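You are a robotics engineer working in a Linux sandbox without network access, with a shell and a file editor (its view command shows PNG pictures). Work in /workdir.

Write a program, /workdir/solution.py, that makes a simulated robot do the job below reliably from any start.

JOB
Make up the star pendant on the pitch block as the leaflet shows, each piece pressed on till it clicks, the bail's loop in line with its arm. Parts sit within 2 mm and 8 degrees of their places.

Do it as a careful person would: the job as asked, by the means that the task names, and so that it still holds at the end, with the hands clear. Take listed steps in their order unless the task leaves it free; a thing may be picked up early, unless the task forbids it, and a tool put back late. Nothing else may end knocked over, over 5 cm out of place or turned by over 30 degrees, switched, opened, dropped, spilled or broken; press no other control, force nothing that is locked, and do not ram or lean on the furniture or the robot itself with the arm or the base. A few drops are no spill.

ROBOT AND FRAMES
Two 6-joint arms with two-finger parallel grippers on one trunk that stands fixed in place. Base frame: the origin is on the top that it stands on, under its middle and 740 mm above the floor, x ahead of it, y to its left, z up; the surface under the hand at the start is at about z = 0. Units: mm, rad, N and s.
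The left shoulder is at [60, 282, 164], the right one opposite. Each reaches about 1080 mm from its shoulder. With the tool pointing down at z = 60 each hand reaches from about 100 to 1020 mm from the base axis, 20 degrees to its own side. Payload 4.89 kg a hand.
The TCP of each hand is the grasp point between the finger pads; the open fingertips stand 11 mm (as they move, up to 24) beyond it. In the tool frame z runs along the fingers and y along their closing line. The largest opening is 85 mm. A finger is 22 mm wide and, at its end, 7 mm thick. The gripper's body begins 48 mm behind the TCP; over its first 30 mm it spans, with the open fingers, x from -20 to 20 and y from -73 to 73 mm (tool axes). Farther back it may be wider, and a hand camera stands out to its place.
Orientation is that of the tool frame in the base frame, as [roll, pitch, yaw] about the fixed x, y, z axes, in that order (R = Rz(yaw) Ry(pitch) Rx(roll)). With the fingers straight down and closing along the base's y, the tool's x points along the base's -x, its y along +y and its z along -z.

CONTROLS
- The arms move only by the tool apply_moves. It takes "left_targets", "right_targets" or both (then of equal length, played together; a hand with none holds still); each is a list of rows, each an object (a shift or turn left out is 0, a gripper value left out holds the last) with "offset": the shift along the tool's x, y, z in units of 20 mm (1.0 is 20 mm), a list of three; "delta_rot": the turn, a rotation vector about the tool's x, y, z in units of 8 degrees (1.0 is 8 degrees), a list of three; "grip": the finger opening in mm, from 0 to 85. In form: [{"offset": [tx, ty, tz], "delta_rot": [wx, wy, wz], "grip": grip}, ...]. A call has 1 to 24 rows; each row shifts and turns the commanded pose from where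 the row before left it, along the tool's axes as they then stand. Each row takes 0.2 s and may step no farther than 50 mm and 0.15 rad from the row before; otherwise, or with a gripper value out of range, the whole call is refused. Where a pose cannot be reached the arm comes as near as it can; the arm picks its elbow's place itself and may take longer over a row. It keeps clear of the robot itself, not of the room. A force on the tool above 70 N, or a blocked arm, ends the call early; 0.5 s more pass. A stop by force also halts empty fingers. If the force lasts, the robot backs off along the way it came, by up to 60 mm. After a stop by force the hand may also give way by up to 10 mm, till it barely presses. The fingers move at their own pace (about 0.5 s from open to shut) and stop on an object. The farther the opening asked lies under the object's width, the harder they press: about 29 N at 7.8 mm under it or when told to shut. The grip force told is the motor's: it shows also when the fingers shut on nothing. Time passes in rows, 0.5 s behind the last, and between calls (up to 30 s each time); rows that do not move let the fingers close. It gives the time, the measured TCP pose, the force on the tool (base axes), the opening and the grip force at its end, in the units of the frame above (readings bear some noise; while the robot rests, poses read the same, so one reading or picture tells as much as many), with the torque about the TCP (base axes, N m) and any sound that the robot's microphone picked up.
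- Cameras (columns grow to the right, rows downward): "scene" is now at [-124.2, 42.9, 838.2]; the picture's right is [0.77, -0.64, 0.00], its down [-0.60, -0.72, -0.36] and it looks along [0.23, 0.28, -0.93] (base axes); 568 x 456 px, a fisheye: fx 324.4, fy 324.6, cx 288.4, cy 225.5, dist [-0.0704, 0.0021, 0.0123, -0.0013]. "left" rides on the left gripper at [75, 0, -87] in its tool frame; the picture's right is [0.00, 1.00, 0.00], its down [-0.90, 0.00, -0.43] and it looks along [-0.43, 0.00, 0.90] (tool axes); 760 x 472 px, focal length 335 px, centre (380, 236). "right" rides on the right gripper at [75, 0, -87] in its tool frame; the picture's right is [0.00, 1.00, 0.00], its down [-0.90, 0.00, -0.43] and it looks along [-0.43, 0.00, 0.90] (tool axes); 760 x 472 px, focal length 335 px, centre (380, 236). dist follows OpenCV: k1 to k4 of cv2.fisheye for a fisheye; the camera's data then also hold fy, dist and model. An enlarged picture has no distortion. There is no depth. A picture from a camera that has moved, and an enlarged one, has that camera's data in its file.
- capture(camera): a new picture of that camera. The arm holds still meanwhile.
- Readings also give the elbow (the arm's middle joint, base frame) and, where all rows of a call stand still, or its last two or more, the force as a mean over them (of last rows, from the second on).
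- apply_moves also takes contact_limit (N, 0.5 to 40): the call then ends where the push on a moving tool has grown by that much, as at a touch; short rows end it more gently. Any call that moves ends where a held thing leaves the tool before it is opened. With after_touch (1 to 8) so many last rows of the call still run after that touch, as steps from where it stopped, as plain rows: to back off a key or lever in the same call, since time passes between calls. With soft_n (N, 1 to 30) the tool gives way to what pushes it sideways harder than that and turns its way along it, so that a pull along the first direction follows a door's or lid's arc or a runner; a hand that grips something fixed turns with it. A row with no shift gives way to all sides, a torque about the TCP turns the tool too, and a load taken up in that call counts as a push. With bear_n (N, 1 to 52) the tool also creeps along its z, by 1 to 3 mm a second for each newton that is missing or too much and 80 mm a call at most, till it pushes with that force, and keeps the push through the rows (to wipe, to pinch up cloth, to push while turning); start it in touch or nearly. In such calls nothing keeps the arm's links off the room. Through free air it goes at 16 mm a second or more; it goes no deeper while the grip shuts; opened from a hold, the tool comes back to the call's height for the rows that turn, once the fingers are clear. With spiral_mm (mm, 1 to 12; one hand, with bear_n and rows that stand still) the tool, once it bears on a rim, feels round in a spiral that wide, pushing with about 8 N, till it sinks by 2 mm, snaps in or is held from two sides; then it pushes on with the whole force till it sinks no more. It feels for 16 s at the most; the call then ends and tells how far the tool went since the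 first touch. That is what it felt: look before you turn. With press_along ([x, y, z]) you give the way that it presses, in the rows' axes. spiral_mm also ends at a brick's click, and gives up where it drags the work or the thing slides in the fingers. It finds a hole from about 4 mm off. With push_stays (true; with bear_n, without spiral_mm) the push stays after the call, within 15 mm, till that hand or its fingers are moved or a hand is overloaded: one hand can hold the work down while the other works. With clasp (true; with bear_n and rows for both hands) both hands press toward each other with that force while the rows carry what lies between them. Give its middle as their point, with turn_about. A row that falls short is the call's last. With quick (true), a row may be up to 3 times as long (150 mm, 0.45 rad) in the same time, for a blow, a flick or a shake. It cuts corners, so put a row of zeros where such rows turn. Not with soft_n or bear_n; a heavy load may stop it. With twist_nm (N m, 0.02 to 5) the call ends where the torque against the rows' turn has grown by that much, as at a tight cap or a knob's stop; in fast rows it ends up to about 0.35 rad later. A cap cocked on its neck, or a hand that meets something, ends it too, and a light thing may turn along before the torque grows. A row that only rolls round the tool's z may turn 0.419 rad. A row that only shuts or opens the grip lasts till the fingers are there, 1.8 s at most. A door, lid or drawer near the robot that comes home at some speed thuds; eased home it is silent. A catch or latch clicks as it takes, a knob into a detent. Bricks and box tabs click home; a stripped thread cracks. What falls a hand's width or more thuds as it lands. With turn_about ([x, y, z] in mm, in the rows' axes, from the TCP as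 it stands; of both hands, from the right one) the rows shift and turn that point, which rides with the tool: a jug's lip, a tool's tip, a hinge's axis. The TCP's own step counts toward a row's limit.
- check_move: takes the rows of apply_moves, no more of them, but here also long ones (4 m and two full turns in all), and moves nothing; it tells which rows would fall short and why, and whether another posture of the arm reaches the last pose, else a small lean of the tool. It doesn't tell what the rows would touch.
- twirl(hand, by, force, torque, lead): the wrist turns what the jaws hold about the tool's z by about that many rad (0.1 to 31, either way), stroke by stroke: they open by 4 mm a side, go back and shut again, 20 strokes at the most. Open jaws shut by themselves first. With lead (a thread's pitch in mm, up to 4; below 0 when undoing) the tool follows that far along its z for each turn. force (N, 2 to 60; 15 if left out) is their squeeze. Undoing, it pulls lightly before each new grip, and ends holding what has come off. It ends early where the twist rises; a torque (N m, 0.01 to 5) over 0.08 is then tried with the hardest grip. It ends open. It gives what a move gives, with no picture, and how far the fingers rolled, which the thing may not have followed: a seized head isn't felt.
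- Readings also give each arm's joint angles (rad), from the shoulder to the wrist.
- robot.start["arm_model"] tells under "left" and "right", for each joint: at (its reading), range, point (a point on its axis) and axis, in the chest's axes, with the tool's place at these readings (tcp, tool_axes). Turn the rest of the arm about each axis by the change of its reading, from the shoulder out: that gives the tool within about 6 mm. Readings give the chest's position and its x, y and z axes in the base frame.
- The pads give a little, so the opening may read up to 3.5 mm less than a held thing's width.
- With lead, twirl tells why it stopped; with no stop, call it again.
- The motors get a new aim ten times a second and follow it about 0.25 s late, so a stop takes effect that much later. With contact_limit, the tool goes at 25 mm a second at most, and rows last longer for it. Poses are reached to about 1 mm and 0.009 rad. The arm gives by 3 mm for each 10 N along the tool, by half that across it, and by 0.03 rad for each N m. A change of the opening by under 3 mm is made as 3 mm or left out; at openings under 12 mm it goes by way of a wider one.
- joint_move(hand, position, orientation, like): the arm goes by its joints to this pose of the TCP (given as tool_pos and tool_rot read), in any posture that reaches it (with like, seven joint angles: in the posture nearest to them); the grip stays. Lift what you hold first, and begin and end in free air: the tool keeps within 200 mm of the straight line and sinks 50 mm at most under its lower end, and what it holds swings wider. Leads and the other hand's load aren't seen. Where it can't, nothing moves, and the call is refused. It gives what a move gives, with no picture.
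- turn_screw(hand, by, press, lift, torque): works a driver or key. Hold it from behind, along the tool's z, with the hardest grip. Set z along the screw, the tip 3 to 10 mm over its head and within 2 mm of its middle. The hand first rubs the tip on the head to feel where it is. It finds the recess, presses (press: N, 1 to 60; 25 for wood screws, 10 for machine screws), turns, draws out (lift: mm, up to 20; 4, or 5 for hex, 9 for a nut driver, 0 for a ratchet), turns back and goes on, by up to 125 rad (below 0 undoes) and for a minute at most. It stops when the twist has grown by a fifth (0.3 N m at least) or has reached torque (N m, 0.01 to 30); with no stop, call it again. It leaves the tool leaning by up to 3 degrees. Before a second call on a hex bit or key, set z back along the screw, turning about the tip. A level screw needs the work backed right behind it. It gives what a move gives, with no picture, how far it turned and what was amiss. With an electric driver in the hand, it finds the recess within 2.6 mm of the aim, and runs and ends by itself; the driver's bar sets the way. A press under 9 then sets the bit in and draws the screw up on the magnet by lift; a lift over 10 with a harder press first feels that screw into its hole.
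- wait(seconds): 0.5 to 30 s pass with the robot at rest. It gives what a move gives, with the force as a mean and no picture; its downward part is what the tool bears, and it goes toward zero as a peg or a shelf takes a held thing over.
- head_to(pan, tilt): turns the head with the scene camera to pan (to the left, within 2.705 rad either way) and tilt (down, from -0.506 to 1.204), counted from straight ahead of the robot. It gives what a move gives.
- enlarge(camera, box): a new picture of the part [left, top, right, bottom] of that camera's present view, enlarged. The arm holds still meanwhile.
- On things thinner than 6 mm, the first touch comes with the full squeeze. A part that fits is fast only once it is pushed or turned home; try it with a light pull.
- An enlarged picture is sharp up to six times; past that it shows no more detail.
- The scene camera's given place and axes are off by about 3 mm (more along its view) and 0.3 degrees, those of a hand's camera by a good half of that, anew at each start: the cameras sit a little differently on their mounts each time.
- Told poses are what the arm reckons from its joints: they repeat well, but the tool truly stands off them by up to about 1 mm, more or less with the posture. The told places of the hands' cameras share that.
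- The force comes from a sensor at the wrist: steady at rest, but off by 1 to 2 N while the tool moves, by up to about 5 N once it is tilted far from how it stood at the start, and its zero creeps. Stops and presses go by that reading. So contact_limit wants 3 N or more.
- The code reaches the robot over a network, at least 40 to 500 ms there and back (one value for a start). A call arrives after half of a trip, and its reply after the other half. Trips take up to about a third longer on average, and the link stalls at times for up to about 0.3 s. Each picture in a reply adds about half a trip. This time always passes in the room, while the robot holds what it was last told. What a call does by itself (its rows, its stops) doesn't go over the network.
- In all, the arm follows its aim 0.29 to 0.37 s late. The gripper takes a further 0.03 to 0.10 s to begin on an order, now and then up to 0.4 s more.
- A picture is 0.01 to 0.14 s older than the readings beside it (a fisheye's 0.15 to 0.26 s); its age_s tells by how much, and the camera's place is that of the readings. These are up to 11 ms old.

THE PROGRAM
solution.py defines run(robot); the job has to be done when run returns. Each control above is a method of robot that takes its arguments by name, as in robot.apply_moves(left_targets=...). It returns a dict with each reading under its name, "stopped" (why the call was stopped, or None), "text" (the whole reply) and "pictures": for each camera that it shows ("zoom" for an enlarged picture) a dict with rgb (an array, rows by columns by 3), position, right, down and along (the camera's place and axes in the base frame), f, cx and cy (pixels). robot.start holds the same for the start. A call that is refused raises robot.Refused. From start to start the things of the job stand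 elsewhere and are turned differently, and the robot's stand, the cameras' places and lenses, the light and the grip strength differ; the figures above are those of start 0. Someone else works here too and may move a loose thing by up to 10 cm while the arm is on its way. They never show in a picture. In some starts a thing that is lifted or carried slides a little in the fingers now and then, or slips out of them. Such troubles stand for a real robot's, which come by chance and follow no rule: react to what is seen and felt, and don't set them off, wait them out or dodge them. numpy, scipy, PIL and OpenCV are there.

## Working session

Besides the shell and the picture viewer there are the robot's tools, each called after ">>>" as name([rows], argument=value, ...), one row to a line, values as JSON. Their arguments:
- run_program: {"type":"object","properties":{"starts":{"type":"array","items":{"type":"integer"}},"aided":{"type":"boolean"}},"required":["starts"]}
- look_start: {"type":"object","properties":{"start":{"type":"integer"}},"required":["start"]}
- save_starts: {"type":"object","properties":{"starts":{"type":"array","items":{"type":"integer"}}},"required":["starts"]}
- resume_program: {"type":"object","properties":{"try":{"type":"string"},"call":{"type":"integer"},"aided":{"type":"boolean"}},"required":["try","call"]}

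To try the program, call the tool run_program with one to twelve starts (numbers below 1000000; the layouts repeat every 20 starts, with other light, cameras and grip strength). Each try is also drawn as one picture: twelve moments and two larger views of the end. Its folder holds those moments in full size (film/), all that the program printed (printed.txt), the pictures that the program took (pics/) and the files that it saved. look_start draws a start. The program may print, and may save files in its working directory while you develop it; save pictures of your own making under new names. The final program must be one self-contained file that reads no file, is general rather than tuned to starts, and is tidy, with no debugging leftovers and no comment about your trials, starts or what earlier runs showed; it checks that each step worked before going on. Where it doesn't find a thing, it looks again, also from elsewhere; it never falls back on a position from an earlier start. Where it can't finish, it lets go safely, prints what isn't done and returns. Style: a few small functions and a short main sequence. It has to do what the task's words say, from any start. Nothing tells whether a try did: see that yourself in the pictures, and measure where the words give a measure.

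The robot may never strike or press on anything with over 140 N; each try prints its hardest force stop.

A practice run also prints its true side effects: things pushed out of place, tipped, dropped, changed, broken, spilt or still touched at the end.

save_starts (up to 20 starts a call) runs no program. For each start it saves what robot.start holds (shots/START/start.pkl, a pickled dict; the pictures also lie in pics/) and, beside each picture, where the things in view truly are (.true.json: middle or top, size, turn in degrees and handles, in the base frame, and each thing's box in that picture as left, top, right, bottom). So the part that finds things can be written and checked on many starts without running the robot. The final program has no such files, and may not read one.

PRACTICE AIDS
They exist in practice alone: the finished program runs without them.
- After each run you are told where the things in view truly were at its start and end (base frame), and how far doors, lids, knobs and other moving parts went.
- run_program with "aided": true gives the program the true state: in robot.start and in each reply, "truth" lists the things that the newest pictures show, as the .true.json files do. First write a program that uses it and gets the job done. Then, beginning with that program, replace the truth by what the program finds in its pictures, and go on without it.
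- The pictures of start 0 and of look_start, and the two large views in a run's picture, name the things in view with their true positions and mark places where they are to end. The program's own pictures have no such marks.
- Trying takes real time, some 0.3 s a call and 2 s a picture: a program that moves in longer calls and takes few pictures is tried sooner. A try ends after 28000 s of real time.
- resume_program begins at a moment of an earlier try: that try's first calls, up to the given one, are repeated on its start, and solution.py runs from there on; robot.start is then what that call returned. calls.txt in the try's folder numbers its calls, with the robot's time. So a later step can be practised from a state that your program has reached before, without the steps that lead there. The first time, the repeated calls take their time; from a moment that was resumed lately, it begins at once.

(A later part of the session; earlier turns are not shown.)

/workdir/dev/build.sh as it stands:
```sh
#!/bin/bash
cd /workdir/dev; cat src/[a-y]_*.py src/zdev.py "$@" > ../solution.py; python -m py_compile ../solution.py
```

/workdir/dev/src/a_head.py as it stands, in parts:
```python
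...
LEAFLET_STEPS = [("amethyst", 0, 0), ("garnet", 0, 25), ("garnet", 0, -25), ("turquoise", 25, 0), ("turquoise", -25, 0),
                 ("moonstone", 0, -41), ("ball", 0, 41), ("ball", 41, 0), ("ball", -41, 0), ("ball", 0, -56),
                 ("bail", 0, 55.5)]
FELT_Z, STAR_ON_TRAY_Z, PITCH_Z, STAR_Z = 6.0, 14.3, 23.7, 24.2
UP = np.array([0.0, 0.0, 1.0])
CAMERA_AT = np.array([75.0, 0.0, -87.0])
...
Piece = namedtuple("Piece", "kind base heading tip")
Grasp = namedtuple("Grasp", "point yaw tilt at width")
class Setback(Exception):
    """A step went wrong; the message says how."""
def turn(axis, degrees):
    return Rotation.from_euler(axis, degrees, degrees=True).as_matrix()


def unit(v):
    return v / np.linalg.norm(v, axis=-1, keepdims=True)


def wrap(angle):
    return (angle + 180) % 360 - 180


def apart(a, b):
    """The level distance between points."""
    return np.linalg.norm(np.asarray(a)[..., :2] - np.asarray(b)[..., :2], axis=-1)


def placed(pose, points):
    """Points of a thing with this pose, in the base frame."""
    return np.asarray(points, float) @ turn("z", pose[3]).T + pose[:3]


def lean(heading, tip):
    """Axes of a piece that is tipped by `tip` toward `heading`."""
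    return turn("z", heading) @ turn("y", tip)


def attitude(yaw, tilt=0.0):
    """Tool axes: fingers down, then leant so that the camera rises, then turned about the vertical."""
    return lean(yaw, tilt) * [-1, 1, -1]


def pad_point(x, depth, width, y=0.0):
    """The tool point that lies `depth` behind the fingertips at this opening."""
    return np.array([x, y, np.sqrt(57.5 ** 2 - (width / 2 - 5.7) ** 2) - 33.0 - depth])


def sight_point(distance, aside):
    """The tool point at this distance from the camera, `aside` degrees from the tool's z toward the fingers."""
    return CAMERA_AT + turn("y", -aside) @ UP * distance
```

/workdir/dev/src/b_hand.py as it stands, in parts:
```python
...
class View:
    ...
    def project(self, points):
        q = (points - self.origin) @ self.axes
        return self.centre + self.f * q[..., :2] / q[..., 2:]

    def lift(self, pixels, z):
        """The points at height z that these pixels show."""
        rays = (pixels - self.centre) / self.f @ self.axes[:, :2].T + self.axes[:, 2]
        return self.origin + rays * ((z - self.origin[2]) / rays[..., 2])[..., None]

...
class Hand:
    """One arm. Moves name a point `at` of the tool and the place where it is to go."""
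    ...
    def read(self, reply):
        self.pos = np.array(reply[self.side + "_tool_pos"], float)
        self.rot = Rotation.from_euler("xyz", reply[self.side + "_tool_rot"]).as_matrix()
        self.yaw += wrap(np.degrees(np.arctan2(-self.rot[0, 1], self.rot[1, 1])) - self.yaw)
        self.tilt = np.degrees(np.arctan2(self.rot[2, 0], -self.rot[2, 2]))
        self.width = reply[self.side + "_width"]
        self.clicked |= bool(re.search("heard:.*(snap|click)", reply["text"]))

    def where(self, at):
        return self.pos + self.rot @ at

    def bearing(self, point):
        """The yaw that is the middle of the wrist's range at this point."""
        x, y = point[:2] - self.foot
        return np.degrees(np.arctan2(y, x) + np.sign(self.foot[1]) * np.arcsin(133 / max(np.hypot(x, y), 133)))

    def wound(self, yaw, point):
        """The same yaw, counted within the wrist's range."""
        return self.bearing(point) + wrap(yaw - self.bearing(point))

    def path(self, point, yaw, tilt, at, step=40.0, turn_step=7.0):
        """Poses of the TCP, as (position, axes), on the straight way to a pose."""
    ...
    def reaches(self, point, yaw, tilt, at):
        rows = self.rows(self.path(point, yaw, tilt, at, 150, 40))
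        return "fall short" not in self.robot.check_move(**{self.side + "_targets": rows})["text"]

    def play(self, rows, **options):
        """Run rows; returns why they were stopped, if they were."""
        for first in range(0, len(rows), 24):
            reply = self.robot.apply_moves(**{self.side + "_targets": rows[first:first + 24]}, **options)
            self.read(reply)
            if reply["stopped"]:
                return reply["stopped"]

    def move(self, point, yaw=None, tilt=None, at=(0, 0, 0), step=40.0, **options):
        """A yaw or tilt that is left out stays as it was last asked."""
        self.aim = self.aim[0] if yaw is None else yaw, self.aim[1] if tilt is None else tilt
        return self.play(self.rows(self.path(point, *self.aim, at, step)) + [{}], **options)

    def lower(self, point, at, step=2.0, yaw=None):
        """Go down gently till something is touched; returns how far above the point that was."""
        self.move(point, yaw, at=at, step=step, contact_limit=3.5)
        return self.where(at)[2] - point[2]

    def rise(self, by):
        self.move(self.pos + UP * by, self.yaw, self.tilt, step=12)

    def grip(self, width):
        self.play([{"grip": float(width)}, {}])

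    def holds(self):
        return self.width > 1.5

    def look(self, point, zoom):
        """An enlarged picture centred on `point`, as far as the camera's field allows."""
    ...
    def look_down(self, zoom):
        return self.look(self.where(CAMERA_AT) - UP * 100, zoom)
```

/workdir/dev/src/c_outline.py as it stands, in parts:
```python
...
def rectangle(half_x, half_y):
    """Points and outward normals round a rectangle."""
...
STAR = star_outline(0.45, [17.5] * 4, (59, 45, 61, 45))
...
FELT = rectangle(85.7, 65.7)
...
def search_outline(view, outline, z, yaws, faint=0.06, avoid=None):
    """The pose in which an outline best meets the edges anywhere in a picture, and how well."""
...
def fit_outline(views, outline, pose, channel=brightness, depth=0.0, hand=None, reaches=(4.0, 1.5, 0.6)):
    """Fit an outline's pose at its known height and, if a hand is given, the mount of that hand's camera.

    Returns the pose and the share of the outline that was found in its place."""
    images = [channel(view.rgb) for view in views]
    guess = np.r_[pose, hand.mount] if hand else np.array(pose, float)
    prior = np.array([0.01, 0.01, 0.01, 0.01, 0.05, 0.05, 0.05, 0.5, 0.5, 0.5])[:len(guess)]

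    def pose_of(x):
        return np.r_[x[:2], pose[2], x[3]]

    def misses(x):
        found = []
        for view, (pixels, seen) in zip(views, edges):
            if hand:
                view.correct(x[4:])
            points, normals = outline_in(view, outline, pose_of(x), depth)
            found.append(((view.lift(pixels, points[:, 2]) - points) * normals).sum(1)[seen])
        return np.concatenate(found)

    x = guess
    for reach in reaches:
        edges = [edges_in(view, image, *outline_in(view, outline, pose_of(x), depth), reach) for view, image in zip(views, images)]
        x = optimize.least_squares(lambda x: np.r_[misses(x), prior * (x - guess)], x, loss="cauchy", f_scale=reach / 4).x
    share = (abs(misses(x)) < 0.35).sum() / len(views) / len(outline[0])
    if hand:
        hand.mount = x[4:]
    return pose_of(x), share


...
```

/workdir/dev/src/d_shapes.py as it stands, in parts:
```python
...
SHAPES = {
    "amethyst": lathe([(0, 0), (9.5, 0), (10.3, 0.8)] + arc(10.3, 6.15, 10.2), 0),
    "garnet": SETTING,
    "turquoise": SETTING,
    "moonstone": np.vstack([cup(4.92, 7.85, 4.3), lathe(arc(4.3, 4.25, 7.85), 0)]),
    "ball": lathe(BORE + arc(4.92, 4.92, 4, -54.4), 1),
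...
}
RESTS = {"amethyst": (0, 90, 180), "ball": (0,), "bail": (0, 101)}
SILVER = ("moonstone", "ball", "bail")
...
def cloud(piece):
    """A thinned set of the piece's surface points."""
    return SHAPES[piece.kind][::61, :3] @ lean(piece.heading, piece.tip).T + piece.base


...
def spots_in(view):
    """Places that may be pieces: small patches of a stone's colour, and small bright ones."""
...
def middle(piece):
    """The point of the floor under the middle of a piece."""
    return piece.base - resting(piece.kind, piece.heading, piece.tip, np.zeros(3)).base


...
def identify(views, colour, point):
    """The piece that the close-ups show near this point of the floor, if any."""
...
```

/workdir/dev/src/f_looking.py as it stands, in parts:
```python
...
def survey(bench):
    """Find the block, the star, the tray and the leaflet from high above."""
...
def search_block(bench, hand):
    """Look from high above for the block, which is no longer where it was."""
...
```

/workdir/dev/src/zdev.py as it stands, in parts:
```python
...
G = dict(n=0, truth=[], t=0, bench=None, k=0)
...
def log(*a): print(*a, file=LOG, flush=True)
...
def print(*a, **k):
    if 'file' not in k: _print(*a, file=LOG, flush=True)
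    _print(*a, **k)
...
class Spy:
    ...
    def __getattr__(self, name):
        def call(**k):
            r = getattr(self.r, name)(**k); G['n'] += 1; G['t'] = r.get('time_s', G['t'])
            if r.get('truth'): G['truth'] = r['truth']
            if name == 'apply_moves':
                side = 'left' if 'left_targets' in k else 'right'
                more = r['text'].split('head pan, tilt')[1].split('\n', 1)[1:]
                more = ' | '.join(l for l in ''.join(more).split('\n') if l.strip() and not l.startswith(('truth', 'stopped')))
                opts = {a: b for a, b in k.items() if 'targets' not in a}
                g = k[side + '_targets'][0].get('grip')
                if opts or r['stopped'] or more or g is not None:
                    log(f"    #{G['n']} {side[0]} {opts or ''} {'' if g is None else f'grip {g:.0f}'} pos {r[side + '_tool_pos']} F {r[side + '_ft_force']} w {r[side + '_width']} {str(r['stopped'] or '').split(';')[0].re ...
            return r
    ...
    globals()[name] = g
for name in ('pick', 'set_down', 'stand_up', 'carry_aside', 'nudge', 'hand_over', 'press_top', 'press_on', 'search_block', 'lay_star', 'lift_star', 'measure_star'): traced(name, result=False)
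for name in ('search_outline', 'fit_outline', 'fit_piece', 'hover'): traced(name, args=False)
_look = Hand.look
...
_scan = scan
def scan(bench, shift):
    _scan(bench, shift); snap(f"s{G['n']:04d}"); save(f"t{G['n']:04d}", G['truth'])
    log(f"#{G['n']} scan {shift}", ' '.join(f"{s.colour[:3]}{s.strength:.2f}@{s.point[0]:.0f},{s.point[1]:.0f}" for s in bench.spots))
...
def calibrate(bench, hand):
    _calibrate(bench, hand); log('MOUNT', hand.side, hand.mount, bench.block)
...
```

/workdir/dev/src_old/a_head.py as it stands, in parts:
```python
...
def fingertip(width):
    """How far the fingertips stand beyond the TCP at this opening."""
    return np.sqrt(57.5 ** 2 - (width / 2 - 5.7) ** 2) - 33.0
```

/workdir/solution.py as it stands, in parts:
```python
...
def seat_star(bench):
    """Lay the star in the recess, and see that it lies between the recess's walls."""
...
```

```bash
cd /workdir/dev; cp -r src src_v1; python - <<'E'
def sub(f,a,b):
    s=open('src/'+f).read(); assert s.count(a)==1,(f,a,s.count(a)); open('src/'+f,'w').write(s.replace(a,b))
sub('a_head.py','''def pad_point(''','''def tool_pose(point, yaw, tilt, at):
    """The TCP's position and axes when the tool's point `at` is at `point`."""
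    return point - attitude(yaw, tilt) @ at, attitude(yaw, tilt)


def pad_point(''')
sub('b_hand.py','''        self.width = reply[self.side + "_width"]
''','''        self.width, self.squeeze = reply[self.side + "_width"], reply[self.side + "_gripper_force"]
''')
sub('b_hand.py','return self.width > 1.5','return self.width > 1.5 and self.squeeze > 5')
sub('c_outline.py','share = (abs(misses(x)) < 0.35).sum()','share = (abs(misses(x)) < 0.6 * reaches[-1]).sum()')
sub('d_shapes.py','RESTS = {"amethyst": (0, 90, 180),','RESTS = {"amethyst": (0, 90, 169, 180),')
E
cat > src/e_bench.py <<'E'
# The bench: what stands where, and how the hands get about on it

def gripper_gap(obstacles, pose, width, opening):
    """How far a hand with its TCP in this pose stays from the obstacles while it shuts from `opening` to `width`."""
    tip, half = pad_point(0, 0, opening)[2], opening / 2
    boxes = np.array([[-11, 11, width / 2, half + 7.5, tip - 19, tip], [-12, 12, -99, half + 13, -27, tip - 19],
                      [-20, 20, -99, max(62, half + 35), -80, -20], [-50, 50, -99, 50, -300, -80],
                      [40, 100, -99, 45, -115, -70]])
    inside = (obstacles - pose[0]) @ pose[1]
    inside[:, 1] = abs(inside[:, 1])
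    return np.maximum(boxes[:, ::2] - inside[:, None], inside[:, None] - boxes[:, 1::2]).max(-1).min(initial=99)


def rim(pose, half_x, half_y, z):
    return placed([*pose[:2], z, pose[3]], rectangle(half_x, half_y)[0])


def ring(centre, radius, height):
    return centre + UP * height + radius * turn("z", np.arange(0, 360, 10))[:, :, 0]


def local(pose, point):
    """A point of the base frame in the frame of a thing with this pose."""
    return (point - pose[:3]) @ turn("z", pose[3])


class Bench:
    """Where things stand, as last seen."""

    def __init__(self, robot):
        self.left, self.right = Hand(robot, "left"), Hand(robot, "right")
        self.block = self.star = self.tray = self.leaflet = None
        self.spots, self.examined, self.fitted, self.last_left = [], [], [], None

    def floor(self, point):
        """The point of the block, the tray's felt or the table below this one."""
        for pose, half in ((self.block, (68, 79)), (self.tray, (93, 73))):
            if (abs(local(pose, point))[:2] < half).all():
                return np.r_[point[:2], pose[2]]
        return np.r_[point[:2], 0.0]

    def seat(self, x, y):
        """Where the base of a piece comes to sit at this place of the star."""
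        return placed(self.star, [x, y, 0])

    def leaflet_faces(self):
        along, up = (part.ravel() for part in np.meshgrid(np.arange(-216, 217, 12), np.arange(0, 266, 12)))
        return placed(self.leaflet, np.vstack([np.column_stack([96 + side * 96 * (1 - up / 265), along, up]) for side in (-1, 1)]))

    def known(self, point):
        """What close-ups have shown near this point: a list of pieces, with None for nothing."""
        return [piece for there, piece in self.examined
                if (apart(cloud(piece), point).min() < 2.5 if piece else apart(there, point) < 4)]

    def obstacles(self, own):
        """Points of all that stands round the points `own`, without the piece that is there."""
        pins = [(x, y, 4) for x in (-63, -21, 21, 63) for y in (-42, 0, 42)]
        parts = [self.leaflet_faces(), placed(self.tray, pins), rim(self.block, 67, 78, 24), ring(self.seat(0, 0), 12.5, 6)]
        parts += [rim(self.tray, 89 + more, 69 + more, 13) for more in (0, 3, 6)]
        parts += [ring(self.seat(x, y), 1, 4) for _, x, y in LEAFLET_STEPS[1:]]
        parts += [cloud(Piece(kind, self.seat(x, y), self.star[3], 0)) for kind, x, y in self.fitted]
        for spot in self.spots:
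            if apart(own, spot.point).min() > 2.5:
                known = self.known(spot.point)
                if known and known[-1]:
                    parts.append(cloud(known[-1]))
                elif not known and spot.strength > 0.1:
                    size = (11, 17) if spot.colour == "amethyst" else (6.5, 12)
                    parts += [ring(self.floor(spot.point), size[0] * share, size[1]) for share in (0.5, 1)]
        points = np.vstack(parts)
        return points[apart(points, own[0]) < 330]

    def travel(self, hand, point, yaw, tilt=0.0, at=(0, 0, 0)):
        """Move through the air; where the hand would sweep the leaflet, it turns nearer to the robot."""
        faces = self.leaflet_faces()
        if min(gripper_gap(faces, pose, 0, hand.width) for pose in hand.path(point, yaw, tilt, at)) < 4:
            back = turn("z", self.leaflet[3]) @ [-100, 0, 20]
            hand.move(hand.pos + back)
            hand.move(point + back, yaw, tilt, at)
        for _ in range(2):
            if stopped := hand.move(point, yaw, tilt, at):
                raise Setback(stopped)
            if np.linalg.norm(hand.where(at) - point) < 5:
                return
        raise Setback(f"the {hand.side} hand did not get where it was sent")

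    def view(self, hand, point, distance, aside, zoom, yaw=0.0, tilt=0.0):
        self.travel(hand, point, yaw, tilt, sight_point(distance, aside))
        return hand.look(point, zoom)

    def park(self, hand):
        if hand.pos[2] < 120:
            hand.rise(120 - hand.pos[2])
        self.travel(hand, np.array([330.0, 330, 420] if hand is self.left else [330.0, -300, 300]), 0)


E
python - <<'E'
s=open('/workdir/dev/src/f_looking.py').read()
s=s[:s.index('def scan(bench, shift):')]+'''def measure_tray(bench, view):
    tray, share = fit_outline([view], FELT, bench.tray, darkness, reaches=(9, 4, 1.5))
    if share < 0.7:
        rough, _ = search_outline(bench.right.look_down(1), FELT, FELT_Z, bench.tray[3] + np.arange(-60, 61, 2))
        tray, share = fit_outline([view], FELT, rough, darkness, reaches=(9, 4, 1.5))
    if share > 0.4:
        bench.tray = tray


def scan(bench, centre):
    """Note the spots in a view from above this point, except those of the leaflet and of what is fitted."""
    view = bench.view(bench.right, centre, 400, 14, 2.15, 0, 14)
    if apart(centre, bench.tray) < 1:
        measure_tray(bench, view)
    spots = [spot._replace(point=view.lift(view.project(spot.point), bench.floor(spot.point)[2] + 6)) for spot in spots_in(view)]
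    fitted = [bench.seat(x, y) for _, x, y in bench.fitted]
    stones = [spot.point for spot in spots if spot.colour != "silver" and spot.strength > 0.3]
    bench.spots = []
    for spot in spots:
        behind, along, _ = local(bench.leaflet, spot.point)
        taken = fitted + stones * (spot.colour == "silver")
        if (behind < -1 or abs(along) > 225) and all(apart(spot.point, other) > 8 for other in taken):
            bench.spots.append(spot)


def likely_spots(bench, colour):
    """Spots of this colour in view after view: first where a piece was last left, then clear ones, then any."""
    if (centre := bench.last_left) is not None:
        bench.last_left = None
        scan(bench, centre * [1, 1, 0])
        yield from sorted((spot for spot in bench.spots if spot.colour == colour and apart(spot.point, centre) < 18),
                          key=lambda spot: -spot.strength)[:2]
    for fussy in (True, False, False):
        for shift in ((0, 0, 0), (60, -220, 0), (0, 220, 0), (-130, -30, 0), (130, -60, 0)):
            scan(bench, bench.tray[:3] + shift)
            spots = sorted((spot for spot in bench.spots if spot.colour == colour), key=lambda spot: -spot.strength)
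            yield from [spot for spot in spots if not fussy or spot.strength > 0.1 and bench.floor(spot.point)[2] < PITCH_Z][:20]
        bench.examined = []


def viewpoints(bench, point, at, count):
    """Yaws, well apart, from which the camera can come close and see the point unhidden."""
    hand, obstacles, worth = bench.right, bench.obstacles(point[None]), {}
    for yaw in hand.bearing(point) + np.arange(-150, 151, 15):
        ray = attitude(yaw) @ unit(CAMERA_AT - at)
        along = (obstacles - point) @ ray
        hidden = np.linalg.norm(obstacles - point - along[:, None] * ray, axis=1)[along > 0].min(initial=8)
        if gripper_gap(obstacles, tool_pose(point, yaw, 0, at), 0, 30) > 6:
            worth[yaw] = hidden - abs(yaw - hand.yaw) / 200
    chosen = []
    for yaw in sorted(worth, key=worth.get, reverse=True):
        if len(chosen) < count and all(abs(wrap(yaw - other)) >= 100 for other in chosen) and hand.reaches(point, yaw, 0, at):
            chosen.append(yaw)
            yield yaw


def examine(bench, spot):
    """Take close-ups of a spot, one from straight above, and tell what lies there."""
    floor = bench.floor(spot.point)
    point = floor + UP * 6
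    views = [bench.view(bench.right, point, distance, aside, 6, yaw) for distance, aside, count in ((160, 0, 1), (180, 27, 2))
             for yaw in viewpoints(bench, point, sight_point(distance, aside), count)]
    piece = identify(views, spot.colour, floor) if views else None
    if piece and any(apart(middle(piece), bench.seat(x, y)) < 6 for _, x, y in bench.fitted):
        piece = None
    bench.examined.append((point, piece))
    return piece


def find(bench, kind):
    """A loose piece of this kind, measured just now."""
    bench.right.grip(30)
    for spot in likely_spots(bench, "silver" if kind in SILVER else kind):
        known = bench.known(spot.point)
        if not known or known[-1] and known[-1].kind == kind:
            piece = examine(bench, spot)
            if piece and piece.kind == kind:
                return piece
    raise Setback(f"no loose {kind} was found")


'''
open('/workdir/dev/src/f_looking.py','w').write(s)
E
cat > src/g_grasps.py <<'E'
# Choosing a grasp

WIDTHS = {"amethyst": 20.6, "garnet": 12.0, "turquoise": 12.0, "moonstone": 9.85, "ball": 9.85, "bail": 8.2}
TIP_HEIGHTS = {"amethyst": [7.7], "ball": [1.6], "bail": [9.7]}
LOOP_THICKNESS, STEEPEST_TILT = 4.0, 68.0


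def all_round(bench):
    """Yaws in small steps, among them those along the tray's walls."""
    return bench.tray[3] + np.arange(0, 360, 7.5)


def setting_grasps(bench, piece):
    """Grasps, with their costs, in which a standing piece can go on the star; `at` is the piece's base."""
    bail = piece.kind == "bail"
    width = LOOP_THICKNESS if bail else WIDTHS[piece.kind]
    return [(Grasp(piece.base, yaw, 0, pad_point(x, -height, width), width), abs(x - 2) / 10 + height / 5)
            for yaw in ((piece.heading + 90, piece.heading - 90) if bail else all_round(bench))
            for x in (0, 2, 4, 6, 7, 8) for height in TIP_HEIGHTS.get(piece.kind, (2, 4.8))]


def righting_grasps(bench, piece):
    """Grasps in which tilting the hand turns a fallen piece toward upright."""
    width, yaws = WIDTHS[piece.kind], [piece.heading + 180]
    if piece.kind == "bail":
        level, x, depth, tilt = 3.5, 8.5, 3.0, -11
    elif piece.kind == "ball":
        level, x, depth, tilt = 4.0, -8.8, 3.0, 0
    elif piece.tip > 150:
        level, x, depth, tilt, yaws = 6.3, -3.3, 3.0, -22, all_round(bench)
    else:
        level, x, depth, tilt = 4.0, -9.7, min(width / 2 - 1.6, 5), 0
    point = piece.base + level * lean(piece.heading, piece.tip)[:, 2]
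    return [(Grasp(point, yaw, tilt, pad_point(x, depth, width), width), abs(wrap(yaw - piece.heading - 180)) / 200) for yaw in yaws]


def carrying_grasps(bench, piece):
    """Any grasps that are good enough to carry a piece to a roomier place; a leaning hand reaches nearer to its arm's foot."""
    points, options = cloud(piece), []
    body = piece.base + 4 * lean(piece.heading, piece.tip)[:, 2]
    floor, top = points[:, 2].min(), points[:, 2].max()
    heights = (1.0, 4.8, 7.6) if top - floor > 11.5 and piece.kind != "bail" else (1.0,)
    for yaw in all_round(bench):
        seen = (points - body) @ attitude(yaw)
        for x, tilt in [(x, 0) for x in (-8, -6, -3, 0, 3, 6, 8)] + [(-6, 10), (-6, 20)]:
            across = seen[abs(seen[:, 0] + x) < 11, 1]
            point, width = body + attitude(yaw)[:, 1] * (across.max() + across.min()) / 2, np.ptp(across)
            for height in heights:
                at = pad_point(x, point[2] - floor - height - (11 + x) * np.sin(np.radians(tilt)), width)
                options.append((Grasp(point, yaw, tilt, at, width), width / 5 + abs(x) / 20 + height / 5 + tilt / 5))
    return options


def room(obstacles, grasp, spare=4):
    """The gap that a grasp leaves when the fingers are opened by `spare` more than the piece needs."""
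    return gripper_gap(obstacles, tool_pose(*grasp[:4]), grasp.width, max(grasp.width + spare, 12))


def choose(bench, piece, options, daring):
    """The best of these grasps that has room and is within reach, if any; `daring` mixes chance into the choice."""
    hand, obstacles = bench.right, bench.obstacles(cloud(piece))
    obstacles = obstacles[apart(obstacles, piece.base) < np.where(obstacles[:, 2] < 45, 40, 200)]
    ranked, too_far = [], set()
    for grasp, cost in options:
        grasp = grasp._replace(yaw=hand.wound(grasp.yaw, grasp.point))
        swing, gap = abs(grasp.yaw - hand.bearing(grasp.point)), room(obstacles, grasp)
        if swing < 168 and gap > 0.8:
            ranked.append((cost - min(gap, 3) + swing / 500 + daring * np.random.rand(), grasp))
    for _, grasp in sorted(ranked, key=lambda option: option[0]):
        if (key := (grasp.yaw // 30, grasp.tilt)) not in too_far and hand.reaches(*grasp[:4]):
            return grasp
        too_far.add(key)


def free_place(bench, hand, tilt):
    """A point of the bare table with room round it for the hand and for later grasps."""
    home = np.array([380, -310, 0] if hand is bench.right else [180, 0, 0])
    points = [home + [x, y, 0.0] for x in range(-40, 61, 20) for y in range(-80, 61, 20)]
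    obstacles = bench.obstacles(home[None] + [0, 0, 999])

    def worth(point):
        gap = gripper_gap(obstacles, tool_pose(point, -25, tilt, pad_point(-11, 0, 20)), 0, 35)
        return min(apart(obstacles, point).min(), gap + 30, 50) - apart(point, home) / 10 - 99 * bench.floor(point)[2]

    return max(points, key=worth)


E
cat > src/h_steps.py <<'E'
# Handling the pieces

def pick(bench, piece, grasp):
    """Take a piece and lift it; returns the grasp as it turned out."""
    hand, obstacles = bench.right, bench.obstacles(cloud(piece))
    spare = next((spare for spare in (10, 7) if room(obstacles, grasp, spare) > 2), 4)
    hand.grip(max(grasp.width + spare, 12))
    bench.travel(hand, grasp.point + UP * 45, grasp.yaw, grasp.tilt, grasp.at)
    hand.move(grasp.point + UP * 22, at=grasp.at)
    bench.examined = [(point, other) for point, other in bench.examined if not other or apart(middle(other), middle(piece)) > 5]
    if hand.lower(grasp.point, grasp.at) > 1.3:
        hand.rise(45)
        raise Setback(f"the fingers met something above the {piece.kind}")
    hand.grip(0)
    at = hand.rot.T @ (grasp.point - hand.pos) * [1, 0, 1]
    hand.rise(45)
    if not hand.holds():
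        raise Setback(f"the fingers did not get the {piece.kind}")
    return grasp._replace(at=at)


def set_down(bench, hand, at, height, yaw=-25.0, tilt=0.0):
    """Put what the hand holds on a free place; `at` will be at most about `height` above the table."""
    bench.last_left = point = free_place(bench, hand, tilt)
    bench.travel(hand, point + UP * (height + 50), yaw, hand.tilt, at)
    hand.move(point + UP * (height + 25), tilt=tilt, at=at)
    hand.move(point + UP * (height + 6), at=at, step=10)
    hand.lower(point - UP * 3, at, 0.6)
    hand.grip(hand.width + 12)
    hand.rise(40)
    hand.move(point + UP * 80, tilt=0, at=at)


def free_hands(bench):
    """After a setback: put down what a hand still holds, and get the left one out of the way."""
    for hand in (bench.left, bench.right):
        if hand.pos[2] < 100:
            hand.rise(30)
        if hand.holds():
            set_down(bench, hand, pad_point(0, 0, hand.width), 10)
        if hand is bench.left:
            bench.park(hand)


def height_of(piece, grasp, tilt):
    """How high the grasp's point is when the piece touches the table with the hand at this tilt."""
    return -((cloud(piece) - grasp.point) @ attitude(grasp.yaw, grasp.tilt) @ attitude(0, tilt).T)[:, 2].min()


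def stand_up(bench, piece, grasp):
    """Tilt the held piece toward upright and let it tip onto its base."""
    set_down(bench, bench.right, grasp.at, height_of(piece, grasp, STEEPEST_TILT), tilt=STEEPEST_TILT)


def carry_aside(bench, piece, grasp):
    """Lay the held piece on a free place, pointing the way that suits its next grasp."""
    yaw = wrap(grasp.yaw - 150 - piece.heading) if 0 < piece.tip < 150 else -25
    set_down(bench, bench.right, grasp.at, height_of(piece, grasp, grasp.tilt), np.clip(yaw, -140, 140), grasp.tilt)


def nudge(bench, piece):
    """Draw a piece that no grasp reaches toward more room, with the shut fingertips on its top."""
    hand, points = bench.right, cloud(piece)
    obstacles, top = bench.obstacles(points), points[points[:, 2].argmax()]
    low = obstacles[(obstacles[:, 2] > points[:, 2].min() + 5) & (obstacles[:, 2] < 45)]
    way = max(turn("z", all_round(bench))[:, :, 0], key=lambda way: min(apart(low, top + way * far).min() - far / 4 for far in (4, 12, 20)))
    yaw, at = max(((yaw, pad_point(x, 0, 0)) for yaw in hand.bearing(top) + np.arange(-150, 151, 15) for x in (-6, 0, 6)),
                  key=lambda pose: min(gripper_gap(obstacles, tool_pose(top, pose[0], 0, pose[1]), 0, 0), 2) + (attitude(pose[0]) @ pose[1]) @ way / 6)
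    hand.grip(0)
    bench.travel(hand, top + UP * 40, yaw, 0, at)
    hand.move(top + UP * 6, at=at, step=12, contact_limit=4)
    hand.lower(top - UP * 2, at, 0.4)
    hand.move(hand.pos + way * 22, step=2, contact_limit=10)
    hand.rise(45)


def hand_over(bench, grasp):
    """Turn the bail upright in the air and take its loop in the left hand; returns where its base is in that hand."""
    left, right = bench.left, bench.right
    base, at = np.array([250.0, -170, 140]), pad_point(2, -10.5, LOOP_THICKNESS)
    socket = grasp.at + attitude(0, 90).T @ UP * -3.5
    bench.travel(right, base, -60, right.tilt, socket)
    bench.travel(right, base, -60, 90, socket)
    left.grip(16)
    bench.travel(left, right.where(socket) + UP * 120, 30, 0, at)
    left.move(right.where(socket) + UP * 20, at=at, step=20)
    if left.lower(right.where(socket), at) < 2 and right.holds():
        left.grip(0)
    if not left.holds() or left.width > 7:
        left.grip(16)
        left.rise(60)
        raise Setback("the left hand did not get the bail's loop")
    right.grip(20)
    left.rise(40)
    right.move(right.pos - 70 * right.rot[:, 2])
    bench.park(right)
    return at


def hover(bench, hand, place, at):
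    """Come to stand above a place of the star and measure the star from there; returns the place and the yaw for it."""
    for _ in range(5):
        outward = np.degrees(np.arctan2(place[1], place[0])) + bench.star[3] if any(place) else 0
        point = bench.seat(*place)
        bench.travel(hand, point + UP * 26, hand.wound(outward, point), 0, at)
        star, share = fit_outline([hand.look_down(1.6)], STAR, bench.star)
        if share < 0.25:
            search_block(bench, hand)
            bench.star = np.r_[bench.block[:2], STAR_Z, bench.block[3]]
            continue
        swing = star[3] - bench.star[3]
        bench.star, bench.block = star, np.r_[star[:2], PITCH_Z, star[3]]
        if apart(bench.seat(*place), point) < 3:
            return bench.seat(*place), hand.yaw + swing
    raise Setback("the star could not be measured")


def press_top(bench, hand, kind, place):
    """Press on a piece that stands in its place with a shut fingertip."""
    at = pad_point(0 if kind == "amethyst" else 6, -SHAPES[kind][:, 2].max(), 0, 3.5)
    hand.grip(0)
    point, yaw = hover(bench, hand, place, at)
    hand.move(point + UP * 10, yaw, at=at, step=8)
    if -0.9 < hand.lower(point - UP * 2, at, 1) < 5:
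        hand.play([{}] * 12, bear_n=36)
    hand.rise(30)


def press_on(bench, hand, kind, place, at):
    """Put the held piece in its place and press till it clicks; `at` is its base."""
    point, yaw = hover(bench, hand, place, at)
    bench.last_left, hand.clicked = point, False
    hand.lower(point + UP * 9, at, 4, yaw)
    if hand.holds() and hand.lower(point, at, 0.7) < 10:
        hand.play([{}] * 4, bear_n=22, spiral_mm=4)
    if not hand.clicked and not (hand.holds() and hand.where(at)[2] - point[2] < 2.5):
        raise Setback(f"the {kind} did not go into its place")
    hand.grip(max(hand.width + 6, 12))
    hand.rise(30)
    if not hand.clicked:
        press_top(bench, hand, kind, place)
    if not hand.clicked:
        raise Setback(f"the {kind} did not click")
    bench.last_left = None


def advance(bench, kind, place, daring):
    """Do the next thing that a piece of this kind needs; returns whether it now sits in its place."""
    piece = find(bench, kind)
    grasp = choose(bench, piece, (righting_grasps if piece.tip else setting_grasps)(bench, piece), daring)
    if grasp is None:
        grasp = choose(bench, piece, carrying_grasps(bench, piece), daring)
        if grasp is None:
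            nudge(bench, piece)
        else:
            carry_aside(bench, piece, pick(bench, piece, grasp))
        return False
    grasp = pick(bench, piece, grasp)
    if not piece.tip:
        press_on(bench, bench.right, kind, place, grasp.at)
    elif kind == "bail":
        press_on(bench, bench.left, kind, place, hand_over(bench, grasp))
    else:
        stand_up(bench, piece, grasp)
        return False
    return True


def fit_in(bench, kind, *place):
    setbacks = 0
    for _ in range(12):
        try:
            if advance(bench, kind, place, min(setbacks, 2)):
                return bench.fitted.append((kind, *place))
        except Setback as setback:
            print("Trying again:", setback)
            setbacks += 1
            free_hands(bench)
    raise Setback(f"the {kind} could not be fitted")


E
cat > src/j_main.py <<'E'
def let_go(hand):
    """Lower what the hand holds onto whatever is below it, open and rise."""
    if hand.holds():
        hand.lower(hand.pos * [1, 1, 0], np.zeros(3), 4)
        hand.grip(min(hand.width + 10, 85))
    hand.rise(60)


def run(robot):
    bench = Bench(robot)
    try:
        survey(bench)
        calibrate(bench, bench.right)
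        bench.park(bench.right)
        calibrate(bench, bench.left)
        seat_star(bench)
        for step in LEAFLET_STEPS:
            fit_in(bench, *step)
        for hand in (bench.left, bench.right):
            bench.park(hand)
        print("The pendant is made up.")
    except (Setback, robot.Refused) as trouble:
        print("Stopped:", trouble)
        print("Not fitted:", ", ".join(kind for kind, *_ in LEAFLET_STEPS[len(bench.fitted):]) or "nothing")
        for hand in (bench.left, bench.right):
            let_go(hand)
E
python - <<'E'
s=open('/workdir/dev/src/zdev.py').read()
s=s.replace('def scan(bench, shift):\n    _scan(bench, shift)','def scan(bench, shift):\n    _scan(bench, shift)').replace("for name in ('search_outline', 'fit_outline', 'fit_piece', 'hover')","for name in ('search_outline', 'fit_outline', 'fit_piece', 'hover', 'choose')").replace("'lay_star', ","'lay_star', 'free_hands', ")
s=s.replace("            if name == 'apply_moves':","            if name == 'check_move' and 'fall short' in r['text']: log(f\"    #{G['n']} check: {r['text'][:150]}\")\n            if name == 'apply_moves':")
open('/workdir/dev/src/zdev.py','w').write(s)
E
./build.sh; grep -n "hand_over" -A3 src_v1/h_steps.py | head -8; python - <<'E'
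import sys; sys.path.insert(0,'/workdir/dev')
from lib import *
print(attitude(0,90).T@UP*-3.5)
E
grep -c . ../solution.py; grep -h "check\|REACH" ../runs/017_start19/log.txt | head -5; sed -n 1,12p ../runs/017_start19/log.txt | cut -c1-300
```

```text
63:def hand_over(bench, grasp):
64-    """Turn the bail upright in the air and take its loop in the left hand; returns where its base is in that hand."""
65-    left, right = bench.left, bench.right
66-    base, at = np.array([250.0, -170, 140]), pad_point(2, -10.5, LOOP_THICKNESS)
--
155:            press_on(bench, bench.left, kind, place, hand_over(bench, grasp))
156-        finally:
157-            bench.park(bench.left)
[-3.5 -0.   0. ]
951
park [400, -330, 420] [ 400.7 -329.9  421.1] [227.2 -49.1 200.2]
179 -229 -68 [0, 0, 0, 0, 0, 0, 0, 0, 0]
232 -227 -64 [1, 1, 1, 1, 1, 1, 0, 0, 1]
194 -175 -65 [1, 1, 1, 1, 1, 1, 1, 0, 1]
150 -200 -69 [0, 0, 0, 0, 0, 0, 0, 0, 0]
200 -290 -68 [0, 0, 0, 0, 0, 0, 0, 0, 0]
280 -300 -63 [1, 1, 1, 1, 1, 1, 1, 1, 1]
300 -370 -64 [1, 1, 1, 1, 1, 1, 1, 1, 1]
left hand would fall short: row 2 (row 2: the arm would meet the other arm; short by 48.0 mm and 0.105 rad; no clear posture reaches the last pose from here; it does with the tool turned by [-0.262, 0.0, 0.0] rad about the base axes)
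park [450, -430, 450] [ 450.  -430.5  448.6] [229.3 -49.6 198.4]
179 -229 -68 [0, 0, 0, 0, 0, 0, 0, 0, 0]
232 -227 -64 [0, 1, 1, 1, 0, 1, 0, 0, 0]
```

```bash
cd /workdir/dev; sed -i 's/    socket = grasp.at + attitude(0, 90).T @ UP \* -3.5/    socket = grasp.at - [3.5, 0, 0]/' src/h_steps.py; ./build.sh; python -m pyflakes ../solution.py 2>/dev/null | head; python --version
```

```text
Python 3.13.15
```

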